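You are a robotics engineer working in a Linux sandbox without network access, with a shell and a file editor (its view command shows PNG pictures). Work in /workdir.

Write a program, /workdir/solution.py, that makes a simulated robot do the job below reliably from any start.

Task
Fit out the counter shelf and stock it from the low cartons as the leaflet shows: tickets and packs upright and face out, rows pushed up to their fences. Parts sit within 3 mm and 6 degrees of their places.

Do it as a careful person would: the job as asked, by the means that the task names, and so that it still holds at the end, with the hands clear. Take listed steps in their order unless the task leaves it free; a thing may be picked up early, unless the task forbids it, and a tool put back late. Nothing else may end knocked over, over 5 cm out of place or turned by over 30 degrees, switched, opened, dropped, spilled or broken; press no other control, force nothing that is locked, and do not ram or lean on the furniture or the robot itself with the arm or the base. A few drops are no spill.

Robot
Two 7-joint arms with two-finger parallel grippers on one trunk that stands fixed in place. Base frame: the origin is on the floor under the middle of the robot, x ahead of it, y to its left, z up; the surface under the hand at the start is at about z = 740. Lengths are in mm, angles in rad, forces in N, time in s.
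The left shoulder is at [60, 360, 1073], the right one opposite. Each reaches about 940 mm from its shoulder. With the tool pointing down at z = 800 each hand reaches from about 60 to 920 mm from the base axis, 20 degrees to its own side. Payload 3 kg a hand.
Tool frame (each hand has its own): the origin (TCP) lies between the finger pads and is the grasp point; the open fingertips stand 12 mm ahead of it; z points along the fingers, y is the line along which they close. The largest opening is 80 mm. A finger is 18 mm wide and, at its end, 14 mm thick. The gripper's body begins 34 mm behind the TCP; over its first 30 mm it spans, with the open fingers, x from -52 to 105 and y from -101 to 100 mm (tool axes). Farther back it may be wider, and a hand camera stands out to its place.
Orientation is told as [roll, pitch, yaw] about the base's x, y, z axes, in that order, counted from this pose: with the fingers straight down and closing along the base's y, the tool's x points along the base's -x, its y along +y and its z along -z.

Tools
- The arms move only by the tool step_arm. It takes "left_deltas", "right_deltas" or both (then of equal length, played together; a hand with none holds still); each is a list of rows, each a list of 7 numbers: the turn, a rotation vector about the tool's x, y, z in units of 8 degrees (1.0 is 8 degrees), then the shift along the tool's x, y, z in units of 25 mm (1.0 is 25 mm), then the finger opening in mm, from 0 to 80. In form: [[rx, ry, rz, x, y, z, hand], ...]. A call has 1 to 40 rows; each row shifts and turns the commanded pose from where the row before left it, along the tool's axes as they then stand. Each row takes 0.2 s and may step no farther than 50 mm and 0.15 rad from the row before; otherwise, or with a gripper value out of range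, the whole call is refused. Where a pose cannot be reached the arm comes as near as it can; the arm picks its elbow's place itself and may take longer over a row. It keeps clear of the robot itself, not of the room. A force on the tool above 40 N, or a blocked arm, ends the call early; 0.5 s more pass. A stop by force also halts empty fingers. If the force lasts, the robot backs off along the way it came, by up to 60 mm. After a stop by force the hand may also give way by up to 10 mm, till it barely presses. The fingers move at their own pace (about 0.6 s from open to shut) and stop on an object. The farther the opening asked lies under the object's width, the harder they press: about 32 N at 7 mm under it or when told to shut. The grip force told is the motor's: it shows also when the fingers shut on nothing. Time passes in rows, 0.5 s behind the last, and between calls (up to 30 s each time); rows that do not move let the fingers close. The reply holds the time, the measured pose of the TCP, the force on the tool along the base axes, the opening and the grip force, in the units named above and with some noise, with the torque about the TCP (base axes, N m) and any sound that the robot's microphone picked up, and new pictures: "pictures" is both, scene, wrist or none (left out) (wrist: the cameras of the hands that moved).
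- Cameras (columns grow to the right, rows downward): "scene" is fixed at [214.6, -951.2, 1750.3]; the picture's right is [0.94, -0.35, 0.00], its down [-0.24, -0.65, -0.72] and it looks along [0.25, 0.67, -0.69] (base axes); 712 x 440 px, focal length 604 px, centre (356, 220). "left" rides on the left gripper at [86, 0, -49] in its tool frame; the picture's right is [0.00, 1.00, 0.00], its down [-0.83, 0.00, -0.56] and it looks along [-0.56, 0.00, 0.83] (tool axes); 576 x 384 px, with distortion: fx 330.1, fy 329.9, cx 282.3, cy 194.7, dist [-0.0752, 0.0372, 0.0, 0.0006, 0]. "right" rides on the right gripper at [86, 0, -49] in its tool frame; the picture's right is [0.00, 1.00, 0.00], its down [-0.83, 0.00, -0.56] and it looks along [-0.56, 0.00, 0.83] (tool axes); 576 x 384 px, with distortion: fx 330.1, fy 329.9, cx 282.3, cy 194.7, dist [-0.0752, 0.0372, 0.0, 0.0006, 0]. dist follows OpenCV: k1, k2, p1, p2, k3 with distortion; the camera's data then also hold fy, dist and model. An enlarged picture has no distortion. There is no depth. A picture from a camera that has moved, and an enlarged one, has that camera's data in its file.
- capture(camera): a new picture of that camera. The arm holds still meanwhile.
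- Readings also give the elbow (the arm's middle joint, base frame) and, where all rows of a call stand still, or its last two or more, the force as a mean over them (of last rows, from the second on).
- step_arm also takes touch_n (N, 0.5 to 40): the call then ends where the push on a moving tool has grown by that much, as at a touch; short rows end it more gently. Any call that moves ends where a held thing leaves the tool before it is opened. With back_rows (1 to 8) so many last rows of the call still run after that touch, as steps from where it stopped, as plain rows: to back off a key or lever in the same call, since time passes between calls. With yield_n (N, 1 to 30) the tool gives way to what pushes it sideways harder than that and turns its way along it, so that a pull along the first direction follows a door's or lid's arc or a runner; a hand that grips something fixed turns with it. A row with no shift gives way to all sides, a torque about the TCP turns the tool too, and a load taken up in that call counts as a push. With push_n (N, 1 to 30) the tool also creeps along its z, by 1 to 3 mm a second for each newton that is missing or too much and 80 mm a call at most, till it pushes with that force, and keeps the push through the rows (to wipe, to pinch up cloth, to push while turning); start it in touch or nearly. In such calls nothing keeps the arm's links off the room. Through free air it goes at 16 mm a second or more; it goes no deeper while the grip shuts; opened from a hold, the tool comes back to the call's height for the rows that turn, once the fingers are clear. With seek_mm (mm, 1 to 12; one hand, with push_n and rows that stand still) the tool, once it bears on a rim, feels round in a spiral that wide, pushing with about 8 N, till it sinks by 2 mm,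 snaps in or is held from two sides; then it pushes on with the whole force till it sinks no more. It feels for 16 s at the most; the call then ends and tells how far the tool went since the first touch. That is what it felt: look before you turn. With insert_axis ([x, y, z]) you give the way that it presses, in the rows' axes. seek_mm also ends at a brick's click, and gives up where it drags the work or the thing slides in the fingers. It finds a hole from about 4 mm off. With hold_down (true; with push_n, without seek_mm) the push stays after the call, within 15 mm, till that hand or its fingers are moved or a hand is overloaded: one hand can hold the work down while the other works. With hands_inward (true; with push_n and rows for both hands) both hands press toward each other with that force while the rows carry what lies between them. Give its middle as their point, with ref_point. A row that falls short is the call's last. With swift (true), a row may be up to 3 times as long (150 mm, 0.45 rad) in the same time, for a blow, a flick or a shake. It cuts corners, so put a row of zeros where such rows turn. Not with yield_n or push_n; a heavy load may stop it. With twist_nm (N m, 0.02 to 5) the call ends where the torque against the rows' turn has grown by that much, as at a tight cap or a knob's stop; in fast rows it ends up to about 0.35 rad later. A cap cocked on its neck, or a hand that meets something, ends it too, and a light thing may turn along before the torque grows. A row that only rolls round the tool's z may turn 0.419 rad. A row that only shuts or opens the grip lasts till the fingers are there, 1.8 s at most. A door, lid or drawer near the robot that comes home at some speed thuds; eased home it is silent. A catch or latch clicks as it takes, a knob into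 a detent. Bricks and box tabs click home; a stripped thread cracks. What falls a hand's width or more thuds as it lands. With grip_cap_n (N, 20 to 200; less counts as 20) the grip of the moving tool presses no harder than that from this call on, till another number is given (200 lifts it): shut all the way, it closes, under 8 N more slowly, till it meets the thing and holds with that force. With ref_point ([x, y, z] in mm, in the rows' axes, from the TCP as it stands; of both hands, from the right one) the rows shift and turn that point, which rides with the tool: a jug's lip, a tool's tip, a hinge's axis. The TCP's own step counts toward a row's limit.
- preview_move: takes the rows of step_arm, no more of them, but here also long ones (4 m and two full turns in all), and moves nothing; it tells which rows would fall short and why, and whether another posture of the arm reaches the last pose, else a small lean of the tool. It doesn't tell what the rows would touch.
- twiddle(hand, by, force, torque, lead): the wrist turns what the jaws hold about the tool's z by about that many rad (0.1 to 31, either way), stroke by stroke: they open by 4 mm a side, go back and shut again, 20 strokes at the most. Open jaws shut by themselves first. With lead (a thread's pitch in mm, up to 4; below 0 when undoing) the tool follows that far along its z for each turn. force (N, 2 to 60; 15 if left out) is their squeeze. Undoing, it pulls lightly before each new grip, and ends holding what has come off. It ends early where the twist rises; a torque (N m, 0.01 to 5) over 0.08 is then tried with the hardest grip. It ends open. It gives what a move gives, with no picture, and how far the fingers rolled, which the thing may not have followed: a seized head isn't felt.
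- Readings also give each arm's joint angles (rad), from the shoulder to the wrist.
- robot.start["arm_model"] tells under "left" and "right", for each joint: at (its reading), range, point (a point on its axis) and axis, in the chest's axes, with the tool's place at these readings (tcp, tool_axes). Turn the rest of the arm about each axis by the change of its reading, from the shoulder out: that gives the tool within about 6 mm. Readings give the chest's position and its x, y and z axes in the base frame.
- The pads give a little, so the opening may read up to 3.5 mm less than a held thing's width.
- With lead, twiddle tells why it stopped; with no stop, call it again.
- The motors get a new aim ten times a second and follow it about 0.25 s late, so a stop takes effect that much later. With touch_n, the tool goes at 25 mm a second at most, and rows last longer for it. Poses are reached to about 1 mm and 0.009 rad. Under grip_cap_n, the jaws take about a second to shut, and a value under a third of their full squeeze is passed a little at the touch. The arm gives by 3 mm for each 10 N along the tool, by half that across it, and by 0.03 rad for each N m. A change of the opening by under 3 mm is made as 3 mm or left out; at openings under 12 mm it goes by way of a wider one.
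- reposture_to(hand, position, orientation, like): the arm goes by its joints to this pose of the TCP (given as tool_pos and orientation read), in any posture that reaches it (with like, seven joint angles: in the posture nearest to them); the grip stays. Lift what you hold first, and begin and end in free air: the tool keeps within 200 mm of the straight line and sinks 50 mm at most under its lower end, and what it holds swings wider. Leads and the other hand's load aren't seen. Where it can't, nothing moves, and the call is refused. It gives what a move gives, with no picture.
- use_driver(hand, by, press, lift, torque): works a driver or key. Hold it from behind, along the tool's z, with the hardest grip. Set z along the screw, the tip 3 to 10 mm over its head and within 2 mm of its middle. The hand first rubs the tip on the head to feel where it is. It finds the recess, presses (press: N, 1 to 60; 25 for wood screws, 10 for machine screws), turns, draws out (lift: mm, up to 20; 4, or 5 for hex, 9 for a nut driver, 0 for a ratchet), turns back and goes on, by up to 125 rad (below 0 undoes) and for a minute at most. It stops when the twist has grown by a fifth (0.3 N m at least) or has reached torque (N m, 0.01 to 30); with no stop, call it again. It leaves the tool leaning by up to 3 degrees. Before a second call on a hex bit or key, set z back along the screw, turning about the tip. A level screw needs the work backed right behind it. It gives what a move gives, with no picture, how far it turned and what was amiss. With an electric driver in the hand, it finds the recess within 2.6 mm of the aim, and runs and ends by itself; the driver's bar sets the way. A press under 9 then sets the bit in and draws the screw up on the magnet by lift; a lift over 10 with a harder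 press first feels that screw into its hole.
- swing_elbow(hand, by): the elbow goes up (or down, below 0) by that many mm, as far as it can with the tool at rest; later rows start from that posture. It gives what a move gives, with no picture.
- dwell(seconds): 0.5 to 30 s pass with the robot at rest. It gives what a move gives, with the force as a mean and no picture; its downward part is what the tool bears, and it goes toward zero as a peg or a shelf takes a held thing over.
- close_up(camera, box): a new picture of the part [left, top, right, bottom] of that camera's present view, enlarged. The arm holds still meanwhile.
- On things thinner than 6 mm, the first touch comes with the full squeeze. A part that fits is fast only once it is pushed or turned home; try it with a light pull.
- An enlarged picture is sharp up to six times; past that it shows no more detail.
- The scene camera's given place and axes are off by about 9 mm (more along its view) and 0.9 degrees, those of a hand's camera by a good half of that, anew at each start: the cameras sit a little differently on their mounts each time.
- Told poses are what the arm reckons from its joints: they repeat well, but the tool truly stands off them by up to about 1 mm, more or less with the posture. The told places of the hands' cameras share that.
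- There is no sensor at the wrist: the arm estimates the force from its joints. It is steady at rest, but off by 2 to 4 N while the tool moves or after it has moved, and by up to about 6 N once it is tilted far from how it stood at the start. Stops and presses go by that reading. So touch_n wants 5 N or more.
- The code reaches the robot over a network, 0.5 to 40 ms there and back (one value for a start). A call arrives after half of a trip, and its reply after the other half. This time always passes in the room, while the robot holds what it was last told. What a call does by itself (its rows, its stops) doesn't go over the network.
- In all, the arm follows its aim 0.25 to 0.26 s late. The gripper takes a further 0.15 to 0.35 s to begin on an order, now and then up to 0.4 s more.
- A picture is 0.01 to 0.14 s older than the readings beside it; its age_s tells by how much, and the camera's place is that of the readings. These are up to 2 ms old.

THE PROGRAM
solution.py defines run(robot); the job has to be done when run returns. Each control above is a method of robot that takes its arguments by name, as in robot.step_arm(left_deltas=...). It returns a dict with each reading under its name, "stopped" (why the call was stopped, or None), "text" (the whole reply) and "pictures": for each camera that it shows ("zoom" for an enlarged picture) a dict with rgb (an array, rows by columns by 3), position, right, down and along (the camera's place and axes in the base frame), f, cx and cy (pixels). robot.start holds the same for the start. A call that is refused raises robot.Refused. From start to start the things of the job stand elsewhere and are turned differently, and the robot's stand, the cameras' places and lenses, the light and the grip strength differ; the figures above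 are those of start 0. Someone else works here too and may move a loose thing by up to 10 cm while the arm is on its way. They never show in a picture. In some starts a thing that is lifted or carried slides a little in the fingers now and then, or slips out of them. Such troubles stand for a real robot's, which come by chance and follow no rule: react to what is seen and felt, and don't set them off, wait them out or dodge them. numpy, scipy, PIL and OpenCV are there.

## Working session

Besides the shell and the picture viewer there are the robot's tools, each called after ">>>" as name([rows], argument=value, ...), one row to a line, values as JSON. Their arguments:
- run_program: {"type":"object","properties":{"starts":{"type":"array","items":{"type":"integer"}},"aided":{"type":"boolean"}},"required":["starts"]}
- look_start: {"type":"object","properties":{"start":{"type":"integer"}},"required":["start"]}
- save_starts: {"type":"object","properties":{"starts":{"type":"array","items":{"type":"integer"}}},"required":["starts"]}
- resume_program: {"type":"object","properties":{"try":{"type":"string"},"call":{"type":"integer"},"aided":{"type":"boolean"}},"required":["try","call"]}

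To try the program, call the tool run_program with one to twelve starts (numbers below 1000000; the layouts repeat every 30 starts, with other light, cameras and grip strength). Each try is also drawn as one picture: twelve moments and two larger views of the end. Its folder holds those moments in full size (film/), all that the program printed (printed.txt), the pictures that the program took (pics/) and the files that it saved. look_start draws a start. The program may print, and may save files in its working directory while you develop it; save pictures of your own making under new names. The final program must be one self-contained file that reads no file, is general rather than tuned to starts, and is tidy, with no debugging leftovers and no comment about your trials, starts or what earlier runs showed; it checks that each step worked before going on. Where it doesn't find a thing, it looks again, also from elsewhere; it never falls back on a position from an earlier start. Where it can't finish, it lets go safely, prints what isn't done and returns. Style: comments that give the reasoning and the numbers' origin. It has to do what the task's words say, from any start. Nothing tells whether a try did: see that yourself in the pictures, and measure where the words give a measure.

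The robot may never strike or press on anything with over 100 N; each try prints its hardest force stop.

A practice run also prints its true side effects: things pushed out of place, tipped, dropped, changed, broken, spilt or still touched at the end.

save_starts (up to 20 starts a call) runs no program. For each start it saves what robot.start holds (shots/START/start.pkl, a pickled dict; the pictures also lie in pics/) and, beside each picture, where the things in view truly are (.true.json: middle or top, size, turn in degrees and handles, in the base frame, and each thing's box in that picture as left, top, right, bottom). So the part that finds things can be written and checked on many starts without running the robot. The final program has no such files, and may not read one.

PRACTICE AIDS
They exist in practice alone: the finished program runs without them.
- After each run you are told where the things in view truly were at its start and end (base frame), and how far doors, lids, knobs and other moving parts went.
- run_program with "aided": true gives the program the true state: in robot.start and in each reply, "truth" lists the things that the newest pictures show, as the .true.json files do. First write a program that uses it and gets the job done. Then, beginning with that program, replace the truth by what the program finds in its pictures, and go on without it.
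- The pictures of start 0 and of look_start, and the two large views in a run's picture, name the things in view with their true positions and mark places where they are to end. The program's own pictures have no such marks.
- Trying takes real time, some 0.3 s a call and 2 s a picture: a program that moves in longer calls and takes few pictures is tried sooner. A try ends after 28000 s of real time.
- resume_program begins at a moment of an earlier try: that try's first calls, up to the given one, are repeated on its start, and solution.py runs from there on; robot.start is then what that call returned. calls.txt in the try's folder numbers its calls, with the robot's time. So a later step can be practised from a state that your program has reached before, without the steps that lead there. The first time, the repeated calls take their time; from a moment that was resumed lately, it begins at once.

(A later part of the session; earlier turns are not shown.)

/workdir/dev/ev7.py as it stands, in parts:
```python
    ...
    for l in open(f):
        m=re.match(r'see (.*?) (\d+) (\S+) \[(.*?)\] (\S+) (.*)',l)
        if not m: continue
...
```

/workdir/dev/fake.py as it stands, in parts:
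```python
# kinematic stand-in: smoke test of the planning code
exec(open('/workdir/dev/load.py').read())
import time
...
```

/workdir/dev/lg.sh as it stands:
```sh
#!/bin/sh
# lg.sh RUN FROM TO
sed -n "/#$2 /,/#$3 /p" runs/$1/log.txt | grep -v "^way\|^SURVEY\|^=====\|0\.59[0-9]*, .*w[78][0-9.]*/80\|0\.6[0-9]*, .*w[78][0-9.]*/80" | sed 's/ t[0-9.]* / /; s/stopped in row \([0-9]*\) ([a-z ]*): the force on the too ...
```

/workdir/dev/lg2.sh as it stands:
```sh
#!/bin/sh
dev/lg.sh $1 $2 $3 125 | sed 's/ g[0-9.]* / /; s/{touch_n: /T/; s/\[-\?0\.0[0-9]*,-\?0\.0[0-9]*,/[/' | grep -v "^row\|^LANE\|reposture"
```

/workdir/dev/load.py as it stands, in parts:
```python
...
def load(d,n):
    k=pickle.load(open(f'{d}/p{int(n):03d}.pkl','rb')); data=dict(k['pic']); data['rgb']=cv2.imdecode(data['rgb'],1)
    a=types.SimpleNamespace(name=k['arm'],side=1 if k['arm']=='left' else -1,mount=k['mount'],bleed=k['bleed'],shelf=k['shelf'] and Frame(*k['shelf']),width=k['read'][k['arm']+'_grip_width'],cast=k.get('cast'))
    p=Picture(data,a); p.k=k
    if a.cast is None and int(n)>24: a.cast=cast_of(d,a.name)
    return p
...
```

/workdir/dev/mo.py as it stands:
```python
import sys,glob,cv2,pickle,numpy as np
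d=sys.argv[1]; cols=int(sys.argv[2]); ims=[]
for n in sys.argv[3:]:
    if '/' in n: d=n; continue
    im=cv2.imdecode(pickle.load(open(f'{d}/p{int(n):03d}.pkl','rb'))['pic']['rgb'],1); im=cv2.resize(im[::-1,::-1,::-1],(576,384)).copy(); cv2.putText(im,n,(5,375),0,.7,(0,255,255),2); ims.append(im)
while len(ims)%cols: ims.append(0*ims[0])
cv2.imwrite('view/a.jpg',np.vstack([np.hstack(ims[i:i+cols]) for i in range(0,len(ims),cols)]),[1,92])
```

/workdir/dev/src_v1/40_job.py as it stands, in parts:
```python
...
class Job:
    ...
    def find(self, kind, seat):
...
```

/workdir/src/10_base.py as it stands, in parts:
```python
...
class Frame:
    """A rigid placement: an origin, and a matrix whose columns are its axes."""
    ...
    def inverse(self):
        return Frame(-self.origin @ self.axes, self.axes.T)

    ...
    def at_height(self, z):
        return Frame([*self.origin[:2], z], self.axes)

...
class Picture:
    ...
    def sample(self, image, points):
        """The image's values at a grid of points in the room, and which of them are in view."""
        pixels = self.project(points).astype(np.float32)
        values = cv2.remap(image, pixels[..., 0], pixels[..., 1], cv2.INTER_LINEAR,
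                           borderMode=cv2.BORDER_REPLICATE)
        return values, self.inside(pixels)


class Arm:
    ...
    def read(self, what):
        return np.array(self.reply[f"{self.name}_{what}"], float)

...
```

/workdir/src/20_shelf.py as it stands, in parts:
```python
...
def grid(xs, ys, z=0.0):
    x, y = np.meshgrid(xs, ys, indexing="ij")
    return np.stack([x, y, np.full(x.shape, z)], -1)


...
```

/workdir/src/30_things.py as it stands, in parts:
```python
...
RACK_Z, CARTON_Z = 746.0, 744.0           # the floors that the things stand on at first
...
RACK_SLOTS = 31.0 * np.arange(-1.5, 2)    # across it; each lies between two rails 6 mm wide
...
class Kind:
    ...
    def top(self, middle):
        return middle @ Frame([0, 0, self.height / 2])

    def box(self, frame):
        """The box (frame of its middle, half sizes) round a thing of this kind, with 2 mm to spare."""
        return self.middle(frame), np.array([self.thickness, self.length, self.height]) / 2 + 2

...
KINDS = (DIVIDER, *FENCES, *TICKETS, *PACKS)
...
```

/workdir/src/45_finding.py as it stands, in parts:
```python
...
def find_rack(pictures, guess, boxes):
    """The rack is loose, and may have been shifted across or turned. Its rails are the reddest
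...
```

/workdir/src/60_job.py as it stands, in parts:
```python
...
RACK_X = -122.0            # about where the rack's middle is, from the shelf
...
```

```bash
cd /workdir; for s in 88 89 91; do echo == $s; grep "  L[0-9]\|^MOVE\|^RACK\|^TROUB\|^ASTRAY" runs/061_start$s/log.txt | awk '/^MOVE/{m=$2;next} /^RACK/{r=sprintf("rack %.1f %.3f",$3,$4);next} {if(m)print "     ->",m; m=""; print $0, (/  L/?r:"")}' | cut -c1-110; done
```

```text
== 88
ASTRAY drop 
ASTRAY drop 
  L87 0.83/0.00 [527 143 771] [-98   1 -91] err [-1  1  1] y82 t90 rack 0.0 -0.056
     -> take
ASTRAY drop 
  L157 0.67/0.00 [492 -58 768] [154  -3 -83] err [0 1 0] y-26 t84 rack 0.0 0.000
     -> take
ASTRAY the fingers did not close on it 
  L180 0.56/0.00 [475 -53 766] [167  -2 104] err [0 1 1] y-14 t81 rack -1.5 -0.008
     -> swing
ASTRAY the fingers did not close on it 
  L196 0.68/0.00 [475 -53 764] [ -12    2 -100] err [ 1  1 -1] y-13 t81 rack 0.0 0.000
     -> swing
  L226 0.69/0.00 [474 -53 765] [168  -2 101] err [0 1 0] y-13 t81 rack -4.0 -0.004
     -> take
TROUBLE the fingers did not get round it 
  L244 0.71/0.00 [474 -53 765] [167  -1 -78] err [0 1 0] y-13 t81 rack 0.0 0.004
     -> draw
  L259 0.65/0.00 [463 -54 763] [169  -2 -81] err [0 0 0] y-11 t81 rack 0.0 0.000
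     -> draw
  L274 0.74/0.00 [464 -50 756] [-2  1 61] err [0 2 0] y-2 t62 rack -5.0 -0.016
     -> graze
ASTRAY the fingers did not close on it 
  L290 0.67/0.00 [458 -50 756] [175   0 -57] err [-1  1  1] y-5 t60 rack -1.0 -0.008
     -> swing
  L317 0.79/0.00 [437 -53 752] [ 174    0 -114] err [1 1 0] y-6 t68 rack -5.5 -0.024
     -> graze
ASTRAY the fingers did not close on it 
TROUBLE it has fallen and could not be stood up 
  L334 0.78/0.00 [442 -54 752] [ -5   0 -67] err [1 0 0] y-6 t69 rack 2.0 0.016
     -> swing
ASTRAY the fingers did not close on it 
TROUBLE it has fallen and could not be stood up 
== 89
ASTRAY drop 
  L79 0.79/0.00 [461  29 762] [   2    0 -101] err [ 0  2 -1] y2 t80 rack -5.0 -0.008
     -> draw
  L94 0.70/0.00 [454  28 759] [ -1   0 -88] err [0 2 1] y-1 t90 rack 0.0 0.000
     -> take
ASTRAY drop 
  L173 0.43/0.00 [ 456 -171  754] [179   0  65] err [1 1 1] y0 t114 rack 2.5 -0.016
     -> draw
  L188 0.52/0.26 [ 456 -170  754] [ -1   0 115] err [1 1 1] y-1 t114 rack -0.5 0.004
     -> draw
  L203 0.52/0.00 [ 456 -170  754] [179   0  65] err [1 1 1] y-1 t114 rack 0.0 0.000
     -> draw
  L218 0.55/0.00 [ 456 -170  753] [ -1   0 -65] err [1 1 0] y-1 t114 rack 0.0 0.000
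     -> draw
  L233 0.53/0.25 [ 456 -169  754] [ 179    0 -115] err [1 1 1] y-1 t114 rack -0.5 0.000
     -> draw
  L248 0.51/0.00 [ 456 -169  753] [ -1   0 115] err [1 1 0] y-1 t114 rack -0.5 0.000
     -> draw
  L263 0.49/0.27 [ 456 -169  753] [ -1   0 115] err [1 1 0] y-1 t113 rack -0.5 -0.004
     -> draw
  L278 0.51/0.28 [ 456 -168  752] [179   0  66] err [ 1  2 -1] y-1 t113 rack -0.5 0.000
     -> draw
  L293 0.57/0.00 [ 456 -166  753] [ 179    0 -115] err [2 2 0] y-1 t113 rack -0.5 0.004
     -> draw
  L308 0.49/0.28 [ 456 -165  752] [ -1   0 114] err [ 1  1 -1] y0 t112 rack -0.5 -0.004
     -> draw
ASTRAY it slipped out of the fingers 
== 91
ASTRAY drop 
  L57 0.64/0.00 [470  52 780] [-2 -1 39] err [3 1 4] y-2 t35 rack -14.5 -0.040
     -> shove
  L71 0.63/0.19 [465  24 778] [178   0 -33] err [0 2 2] y-2 t35 rack -0.5 0.000
     -> swing
  L98 0.48/0.19 [458  51 772] [-3  1 -1] err [ 2  2 -2] y-3 t4 rack 2.5 -0.004
ASTRAY drop 
  L170 0.50/0.39 [ 518 -131  758] [178  -1 -58] err [1 2 1] y-2 t120 rack 4.0 -0.008
     -> draw
  L185 0.45/0.00 [ 509 -132  773] [177  -1 -51] err [ 4  1 11] y-3 t93 rack -3.0 -0.008
     -> swing
ASTRAY the fingers did not close on it 
  L201 0.72/0.00 [ 498 -130  758] [-8  0 88] err [2 2 0] y-8 t90 rack -12.0 -0.040
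     -> take
TROUBLE the fingers did not get round it 
  L223 0.65/0.00 [ 498 -130  757] [172   0 -91] err [ 1  2 -1] y-8 t90 rack 0.0 0.000
     -> take
TROUBLE the fingers did not get round it 
  L267 0.80/0.00 [ 498 -131  745] [176   0  86] err [0 2 0] y-4 t83 rack -2.0 0.004
     -> take
  L277 0.77/0.00 [ 498 -131  745] [176   0 -94] err [0 2 0] y-4 t83 rack 0.0 0.000
     -> take
  L287 0.78/0.00 [ 498 -131  745] [-4  0 93] err [0 2 0] y-4 t83 rack 0.0 0.000
     -> take
TROUBLE it has fallen and could not be stood up 
  L298 0.77/0.00 [ 498 -131  745] [ -4   0 -86] err [0 2 0] y-4 t83 rack 0.0 0.000
     -> take
  L308 0.81/0.00 [ 498 -132  745] [ -4   0 -87] err [0 1 0] y-4 t83 rack 0.0 0.000
     -> take
  L318 0.76/0.00 [ 498 -132  745] [176   0 -93] err [0 1 0] y-4 t83 rack 0.0 0.000
     -> take
TROUBLE it has fallen and could not be stood up 
```

```bash
cd /workdir && dev/lg2.sh 061_start89 174 178; dev/lg2.sh 061_start89 189 193; python3 dev/mo.py runs/061_start89 2 165 180 runs/061_start88 149 159 2>/dev/null || ls runs/061_start88/p1[4-7]*
```

```text
#174 r n18 [436.1,-170.8,871.5] [-0.017] F[1.2,-1.0,1.2] w37.2/37  
#175 r n2 [437.1,-171.6,783.9] [-0.016] F[-0.4,-0.5,1.1] w37.2/37 T7} 
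#176 r n13 [437.5,-171.8,778.4] [-0.016] F[-1.2,-1.8,5.6] w37.2/37 T5.5} TOUCH5
#177 r n5 [423.3,-171.0,773.6] [-0.016] F[0.0,0.3,0.2] w37.2/37 {push_n: 5} 
#178 r n6 [423.1,-171.4,793.2] [-0.016] F[-0.1,0.3,-0.9] w37.2/37  
#189 r n18 [436.7,-170.2,870.3] [-0.016] F[0.0,0.2,1.3] w37.2/37  
#190 r n2 [436.6,-171.0,784.5] [-0.014] F[-0.2,-1.2,0.6] w37.2/37 T7} 
#191 r n13 [436.8,-170.7,778.6] [-0.014] F[0.3,-1.7,-0.1] w37.2/37 T5.5} TOUCH5
#192 r n5 [423.5,-171.2,772.1] [-0.014] F[2.1,0.2,3.9] w37.2/37 {push_n: 5} 
#193 r n6 [422.2,-171.3,790.2] [-0.016] F[-0.6,0.3,-1.6] w37.2/37  
runs/061_start88/p149.pkl
runs/061_start88/p151.pkl
runs/061_start88/p153.pkl
runs/061_start88/p155.pkl
runs/061_start88/p157.pkl
runs/061_start88/p172.pkl
runs/061_start88/p174.pkl
runs/061_start88/p176.pkl
runs/061_start88/p178.pkl
```

```bash
cd /workdir && python3 dev/mo.py runs/061_start89 2 165 runs/061_start88 149 172 runs/061_start91 259; dev/lg2.sh 061_start88 158 167;  dev/lg2.sh 061_start88 181 185; dev/lg2.sh 061_start88 275 279; dev/lg2.sh 061_start88 318 322
```

```text
#158 r n15 [399.6,-620.7,1051.1] [0.798] F[-0.4,2.5,-2.0] w80.0/80  
#160 l n18 [494.0,-57.4,870.9] [-0.456] F[-1.0,1.0,0.5] w37.1/37  
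#161 l n2 [493.1,-60.1,796.2] [-0.456] F[-0.9,-0.1,0.6] w37.1/37 T7} 
#162 l n14 [492.6,-59.4,784.6] [-0.456] F[1.1,2.4,5.0] w36.8/37 T5.5} TOUCH8
#163 l n2 [492.2,-59.5,854.2] [-0.455] F[0.5,0.8,-0.4] w37.1/37  
#164 l n14 [506.0,-30.0,842.1] [-2.028] F[0.2,-0.1,2.4] w64.1/64  
#165 l n2 [506.9,-30.5,791.7] [-2.027] F[0.2,1.2,2.4] w64.1/64 T7} 
#166 l n6 [506.6,-30.4,780.6] [-2.026] F[-0.3,0.8,1.5] w64.1/64 T5.5} 
#167 l n2 [507.4,-30.5,784.3] [-2.028] F[0.9,1.9,2.2] w0.0/0 {grip_cap_n: 20} stopped in row 1 (left hand):
#181 r n9 [509.4,8.1,823.5] [1.339] F[-0.7,2.4,-1.8] w29.9/30  
#182 r n1 [508.5,6.0,786.2] [1.341] F[-0.4,0.9,0.8] w29.9/30 T7} 
#183 r n5 [508.8,7.1,782.8] [1.341] F[-0.3,0.9,-0.4] w29.9/30 T5.5} TOUCH5
#184 r n27 [462.5,17.9,816.6] [1.349] F[0.1,0.9,-0.7] w29.9/30 T8} 
#185 r n2 [462.4,17.8,816.5] [1.349] F[0.0,0.9,-0.7] w0.0/0 {grip_cap_n: 200} 
#275 r n8 [478.6,-97.5,823.5] [1.539] F[2.8,0.9,0.3] w29.6/30  
#276 r n1 [478.8,-98.9,786.3] [1.539] F[0.2,2.2,0.5] w29.6/30 T7} 
#277 r n5 [479.2,-97.4,777.4] [1.539] F[0.5,1.2,-0.3] w29.6/30 T5.5} 
#278 r n19 [437.6,-96.3,783.6] [1.539] F[0.5,-0.1,0.4] w29.6/30 T8} 
#279 r n2 [437.7,-96.3,783.9] [1.531] F[-0.8,-0.8,0.4] w0.0/0 {grip_cap_n: 200} 
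#318 r n9 [418.6,-51.7,812.0] [1.456] F[1.4,2.3,0.0] w30.2/30  
#319 r n1 [419.2,-51.6,775.8] [1.463] F[3.1,1.4,-0.7] w30.2/30 T7} 
#320 r n5 [419.9,-51.3,767.6] [1.462] F[1.6,1.2,2.7] w30.2/30 T5.5} 
#321 r n21 [461.5,-57.1,781.7] [1.455] F[-0.1,2.1,-1.5] w30.2/30 T8} 
#322 r n2 [461.5,-57.1,781.6] [1.455] F[-0.1,2.1,-1.5] w0.0/0 {grip_cap_n: 200} 
```

View /workdir/view/a.jpg

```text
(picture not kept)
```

```bash
cd /workdir && dev/lg2.sh 061_start91 171 175; dev/lg2.sh 061_start91 186 190; dev/lg2.sh 061_start91 204 211;  dev/lg2.sh 061_start90 135 145; dev/lg2.sh 061_start90 157 183; python3 dev/mo.py runs/061_start91 2 177 193 runs/061_start90 127 149
```

```text
#171 r n18 [535.1,-125.8,870.1] [-0.04] F[-1.3,1.2,0.3] w37.4/37  
#172 r n2 [534.8,-124.5,793.2] [-0.038] F[-0.7,0.5,-0.3] w37.4/37 T7} 
#173 r n13 [534.9,-125.8,782.5] [-0.049] F[-0.1,0.2,0.0] w37.4/37 T5.5} TOUCH8
#174 r n3 [526.0,-125.1,780.0] [-0.049] F[0.2,-0.3,2.4] w37.4/37 {push_n: 5} 
#175 r n6 [525.8,-125.2,799.0] [-0.049] F[-0.8,0.0,-1.5] w37.4/37  
#186 r n8 [525.3,-132.3,840.3] [1.513] F[-0.4,0.1,-0.6] w22.0/22  
#187 r n1 [525.6,-132.7,802.6] [1.511] F[-0.2,0.7,0.9] w22.0/22 T7} 
#188 r n5 [526.6,-133.3,795.0] [1.52] F[-1.1,1.0,0.5] w22.0/22 T5.5} 
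#189 r n20 [486.9,-130.4,798.2] [1.512] F[1.6,0.8,1.5] w22.0/22 T8} 
#190 r n2 [486.2,-130.1,798.1] [1.512] F[0.8,0.6,0.4] w0.0/0 {grip_cap_n: 200} 
#204 l n20 [500.1,-131.4,872.6] [-0.133] F[3.1,-1.3,-0.1] w36.7/37  
#205 l n2 [497.3,-132.5,783.1] [-0.141] F[0.3,-0.5,0.0] w36.7/37 T7} 
#206 l n13 [497.2,-132.0,772.3] [-0.141] F[1.6,0.5,-0.4] w36.7/37 T5.5} TOUCH10
#207 l n2 [497.4,-131.0,842.1] [-0.133] F[2.0,-1.3,-1.1] w36.7/37  
#208 l n14 [501.0,-103.9,828.9] [-1.712] F[2.8,-1.3,0.9] w63.8/64  
#209 l n2 [501.7,-104.7,814.4] [-1.712] F[0.9,-1.0,1.1] w63.8/64 T7} TOUCH1
#210 l n24 [502.0,-104.6,814.5] [-1.712] F[1.5,1.1,2.4] w63.8/64 T5.5} TOUCH3
TROUBLE the fingers did not get round it
#211 l n8 [501.4,-104.3,899.6] [-1.71] F[2.6,-0.8,-1.2] w63.8/64  
RACK 6.051312623623074 3.5 0.004000000000000115
  L135 0.83/0.00 [523  73 758] [179   0 -85] err [2 1 0] y0 t90
MOVE take
#136 l n19 [396.6,619.4,1049.8] [-0.798] F[-0.7,0.3,0.5] w79.9/80  
#138 r n18 [520.8,74.0,871.8] [-0.012] F[0.4,0.1,0.2] w37.3/37  
#139 r n2 [522.6,73.3,784.2] [-0.012] F[-1.4,1.1,1.9] w37.3/37 T7} 
#140 r n13 [522.4,73.8,772.4] [-0.01] F[-1.5,-1.7,5.8] w37.3/37 T5.5} TOUCH9
#141 r n2 [522.2,73.5,841.5] [-0.012] F[0.1,-0.1,-0.8] w37.3/37  
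#142 r n14 [521.5,42.4,830.6] [1.553] F[-1.2,-0.8,-1.5] w64.3/64  
#143 r n2 [522.0,42.1,801.3] [1.55] F[-0.1,-2.8,3.5] w64.3/64 T7} TOUCH2
#144 r n17 [522.4,42.3,801.3] [1.552] F[-1.2,-2.7,3.2] w64.3/64 T5.5} TOUCH3
TROUBLE the fingers did not get round it
#145 r n9 [521.3,41.3,900.1] [1.552] F[-0.2,-2.7,0.7] w64.3/64  
RACK 6.206079977714035 0.0 1.1102230246251565e-16
  L157 0.82/0.00 [523  73 757] [180   0  90] err [ 1  0 -1] y0 t90
MOVE take
#158 l n19 [400.7,620.2,1049.9] [-0.804] F[-0.5,-0.2,-0.4] w79.9/80  
#160 r n18 [521.3,73.8,872.4] [0.0] F[-1.1,-2.1,0.9] w37.3/37  
#161 r n2 [522.2,73.1,785.1] [0.0] F[-0.6,-2.7,-0.3] w37.3/37 T7} 
#162 r n14 [522.4,73.8,772.3] [0.0] F[0.2,-2.1,2.2] w37.3/37 T5.5} TOUCH9
#163 r n2 [521.8,73.7,842.2] [-0.009] F[-0.6,-1.0,1.6] w37.3/37  
#164 r n14 [523.3,42.6,828.2] [1.574] F[-1.2,-1.2,2.1] w64.3/64  
#165 r n2 [522.6,42.7,780.0] [1.564] F[0.0,-1.7,2.3] w64.3/64 T7} 
#166 r n6 [522.6,42.0,768.3] [1.564] F[-0.2,-2.1,3.8] w64.3/64 T5.5} 
#167 r n2 [522.5,41.9,768.4] [1.566] F[-0.4,-1.3,3.6] w55.1/0 {grip_cap_n: 20} 
#168 r n24 [398.2,-26.8,987.7] [0.78,-0.005,0.005] F[2.1,0.4,2.4] w55.1/0  
#169 l n25 [450.6,25.1,1025.4] [0.785,0.002,3.14] F[-0.3,-1.2,1.7] w25.0/25  
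#170 l n2 [451.0,-10.7,989.2] [0.786,0.002,-3.141] F[0.2,-0.1,0.3] w25.0/25 T6} 
#171 l n2 [450.9,-10.7,989.2] [0.786,0.002,3.141] F[0.2,-0.1,0.4] w4.0/0 {grip_cap_n: 200} 
#172 r n2 [398.3,-26.6,987.6] [0.786,0.002,0.006] F[2.1,-1.3,3.9] w67.1/67  
#173 r n4 [358.4,-119.0,1079.4] [0.787,0.0,0.002] F[3.5,2.0,1.4] w67.1/67  
#174 r n14 [399.8,-618.5,1052.8] [0.805] F[-0.3,-1.9,0.9] w67.1/67  
#176 l n1 [450.9,-10.6,989.1] [0.785,0.002,-3.142] F[-0.2,-1.4,0.8] w4.0/0  
#177 l n17 [549.8,94.1,868.5] [-1.569] F[-0.4,0.9,1.0] w4.0/0  
#178 l n3 [550.9,94.7,802.8] [-1.58] F[0.0,1.1,0.8] w4.0/0 T7} 
#179 l n10 [550.1,94.0,786.2] [-1.58] F[-0.7,1.3,1.8] w4.0/0 T5.5} TOUCH10
touch [-0.1   0.01 -1.39]
#180 l n2 [550.1,93.9,786.2] [-1.575] F[-0.3,1.8,0.1] w12.0/12  
#181 l n7 [549.8,93.9,828.4] [-1.575] F[-0.1,0.5,-0.7] w12.0/12  
#182 l n8 [553.0,37.7,898.6] [0.005,0.524,-1.567] F[0.3,1.6,0.7] w79.4/80  left hand out of reach,approached as far as t
TROUBLE the left arm does not reach [555.  30. 862.]
#183 l n1 [553.0,37.9,899.6] [0.005,0.522,-1.569] F[0.5,1.6,0.5] w79.4/80  
```

View /workdir/view/a.jpg

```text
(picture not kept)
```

```bash
cd /workdir && cat > dev/ev13.py <<'E'
exec(open('/workdir/dev/load.py').read())
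import re,os
def log(*a): global LAST; LAST=a
for d in sorted(glob.glob('runs/04[78]*')+glob.glob('runs/06*')):
    L=open(d+'/log.txt').read(); i=L.find('SURVEY')
    if i<0: continue
    n=int(re.findall(r'#(\d+) ',L[:i])[-1]); ns=[k for k in sorted(int(os.path.basename(g)[1:-4]) for g in glob.glob(d+'/p*.pkl')) if k<=n][-2:]
    ps=[load(d,k) for k in ns]; sh=ps[1].arm.shelf
    S=[l for l in L[i:].split('\n')[:30] if l.startswith('SURVEY') and 'True' in l]
    e=np.array([np.array(re.findall(r'\[(.*?)\]',l)[1].split(),float) for l in S])
    boxes=[]
    for l in S:
        k=[k for k in KINDS if k.name in l][0]; boxes.append(k.box(k.top(Frame(np.array(re.findall(r'\[(.*?)\]',l)[0].split(),float)))))
    r=find_rack(ps,(sh@Frame([RACK_X,0,0])).at_height(RACK_Z),boxes)
    P=np.array(list({tuple(x['centre']) for p in ps for x in p.k['truth'] if 'pack' not in x['name']}))
    x=r.inverse()(P)[:,0]; er=x-RACK_SLOTS[np.argmin(abs(x[:,None]-RACK_SLOTS),1)]
    print(d[5:],np.round(LAST[1:],2),'rack err',abs(er).max().round(1),'y mid',r.inverse()(P)[:,1].mean().round(),'survey',abs(e).max(0)[:2])
E
python3 dev/ev13.py
```

```text
047_start66 [ 7.7  -0.5  -0.02] rack err 2.3 y mid 14.0 survey [  3.55 131.05]
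047_start68 [ 7.92 -2.5  -0.07] rack err 1.9 y mid -31.0 survey [ 1.95 44.22]
047_start73 [ 7.9   0.   -0.03] rack err 1.1 y mid 8.0 survey [1.81 3.17]
047_start74 [  9.34 -15.5   -0.03] rack err 0.8 y mid -29.0 survey [0.95 4.19]
048_start76 [  6.44 -11.5    0.07] rack err 0.8 y mid -6.0 survey [1.83 2.95]
048_start77 [6.64 4.   0.02] rack err 1.1 y mid 23.0 survey [0.71 4.27]
048_start78 [  4.39 -22.5   -0.02] rack err 3.5 y mid -5.0 survey [1.71 1.73]
048_start79 [ 7.23  0.5  -0.02] rack err 1.7 y mid -20.0 survey [2.23 3.62]
060_start84 [ 6.22 -6.5  -0.08] rack err 1.3 y mid 17.0 survey [1.42 3.81]
060_start85 [6.96 0.5  0.03] rack err 1.2 y mid -5.0 survey [0.87 1.43]
060_start86 [  6.79 -10.    -0.01] rack err 1.6 y mid 2.0 survey [0.94 8.61]
060_start87 [  5.74 -25.5    0.  ] rack err 1.4 y mid 13.0 survey [1.54 3.76]
061_start88 [ 6.46  0.5  -0.05] rack err 2.2 y mid 2.0 survey [0.73 4.45]
061_start89 [ 8.01 -5.   -0.01] rack err 1.7 y mid -24.0 survey [1.2  3.99]
061_start90 [ 7.29  3.5  -0.01] rack err 1.0 y mid -23.0 survey [ 96.66 254.28]
061_start91 [  6.2  -14.    -0.04] rack err 0.2 y mid 0.0 survey [1.77 3.79]
```

```bash
cd /workdir && cat > /tmp/b.py <<'E'
exec(open('/workdir/dev/load.py').read())
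for d,n in (('061_start91',259),('061_start89',165),('061_start90',127),('060_start87',226),('060_start84',106),('060_start86',49)):
    p=load('runs/'+d,n); sh=p.arm.shelf; xs=np.arange(-260,-170,1.); y=sh.inverse()(p.eye)[1]
    out=[]
    for dy in (-90,90):
        v,s=p.sample(p.rgb,sh(grid(xs,y+dy+np.arange(-6,7,2.),-28))); v=v.mean(1); g=np.linalg.norm(np.diff(v,axis=0),axis=1)
        out.append([int(xs[i]) for i in np.where(g>14)[0][:3]])
    print(d,sh.origin.round(),sh.inverse()(p.eye).round(),out)
E
python3 /tmp/b.py
```

```text
061_start91 [569. -49. 768.] [-70. -82. 232.] [[-251, -250, -249], [-243, -237, -236]]
061_start89 [518. -49. 767.] [ -80. -123.  233.] [[-222, -221, -190], [-252, -251, -250]]
061_start90 [619.   0. 769.] [-69.  71. 231.] [[-222, -221, -198], [-258, -257, -222]]
060_start87 [468.  49. 768.] [-164.   15.  232.] [[-254, -253, -236], [-229, -228, -227]]
060_start84 [468.   0. 768.] [-89. -88. 232.] [[-222, -206, -205], [-222, -221, -200]]
060_start86 [518.  -1. 768.] [-116.  102.  232.] [[-254, -253, -252], [-222, -221, -220]]
```

```bash
cd /workdir && grep -n "#182 " runs/061_start90/log.txt | cut -c100-420; ls runs/061_start90 | grep -v "^p[0-9]\|^loc"; sed -n 182,183p runs/061_start90/calls.txt | cut -c1-400; python3 - <<'E'
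import pickle,glob,numpy as np
for d,ns in (('061_start88',range(60,125)),('061_start89',range(94,130))):
  for n in ns:
    try: k=pickle.load(open(f'/workdir/runs/{d}/p{n:03d}.pkl','rb'))
    except: continue
    if n%3==0 or n>105: print(d,n,k['arm'],k['read'][k['arm']+'_joint angles'])
E
```

```text
 left hand out of reach, approached as far as the arm can: row 7 (row 7: joint 1 at its end (1 is at the shoulder); short by 8.0 mm and 0.07 rad)
calls.txt
film
film.png
log.txt
pics
printed.txt
solution.py
182 369.4 s step_arm
183 370.1 s step_arm
061_start88 69 left [0.246, 0.298, 0.527, 2.321, -0.661, 1.107, -0.375]
061_start88 81 left [0.288, 0.717, 0.391, 1.504, -0.731, 1.433, -0.654]
061_start88 87 left [0.351, 0.592, 0.506, 1.735, -0.665, 1.424, -0.442]
061_start88 113 left [0.452, 0.271, 0.319, 2.327, -0.602, 1.072, -0.415]
061_start88 115 left [0.449, 0.274, 0.319, 2.327, -0.602, 1.068, -0.429]
061_start88 117 left [0.429, 0.375, 0.278, 2.164, -0.641, 1.108, -0.482]
061_start88 119 left [0.452, 0.278, 0.319, 2.32, -0.602, 1.079, -0.422]
061_start89 120 left [0.712, 0.515, 0.204, 1.883, -0.478, 1.288, -0.403]
061_start89 122 left [0.709, 0.508, 0.204, 1.894, -0.478, 1.285, -0.405]
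061_start89 124 left [0.674, 0.606, 0.171, 1.726, -0.499, 1.319, -0.492]
061_start89 126 left [0.705, 0.515, 0.208, 1.883, -0.478, 1.292, -0.408]
```

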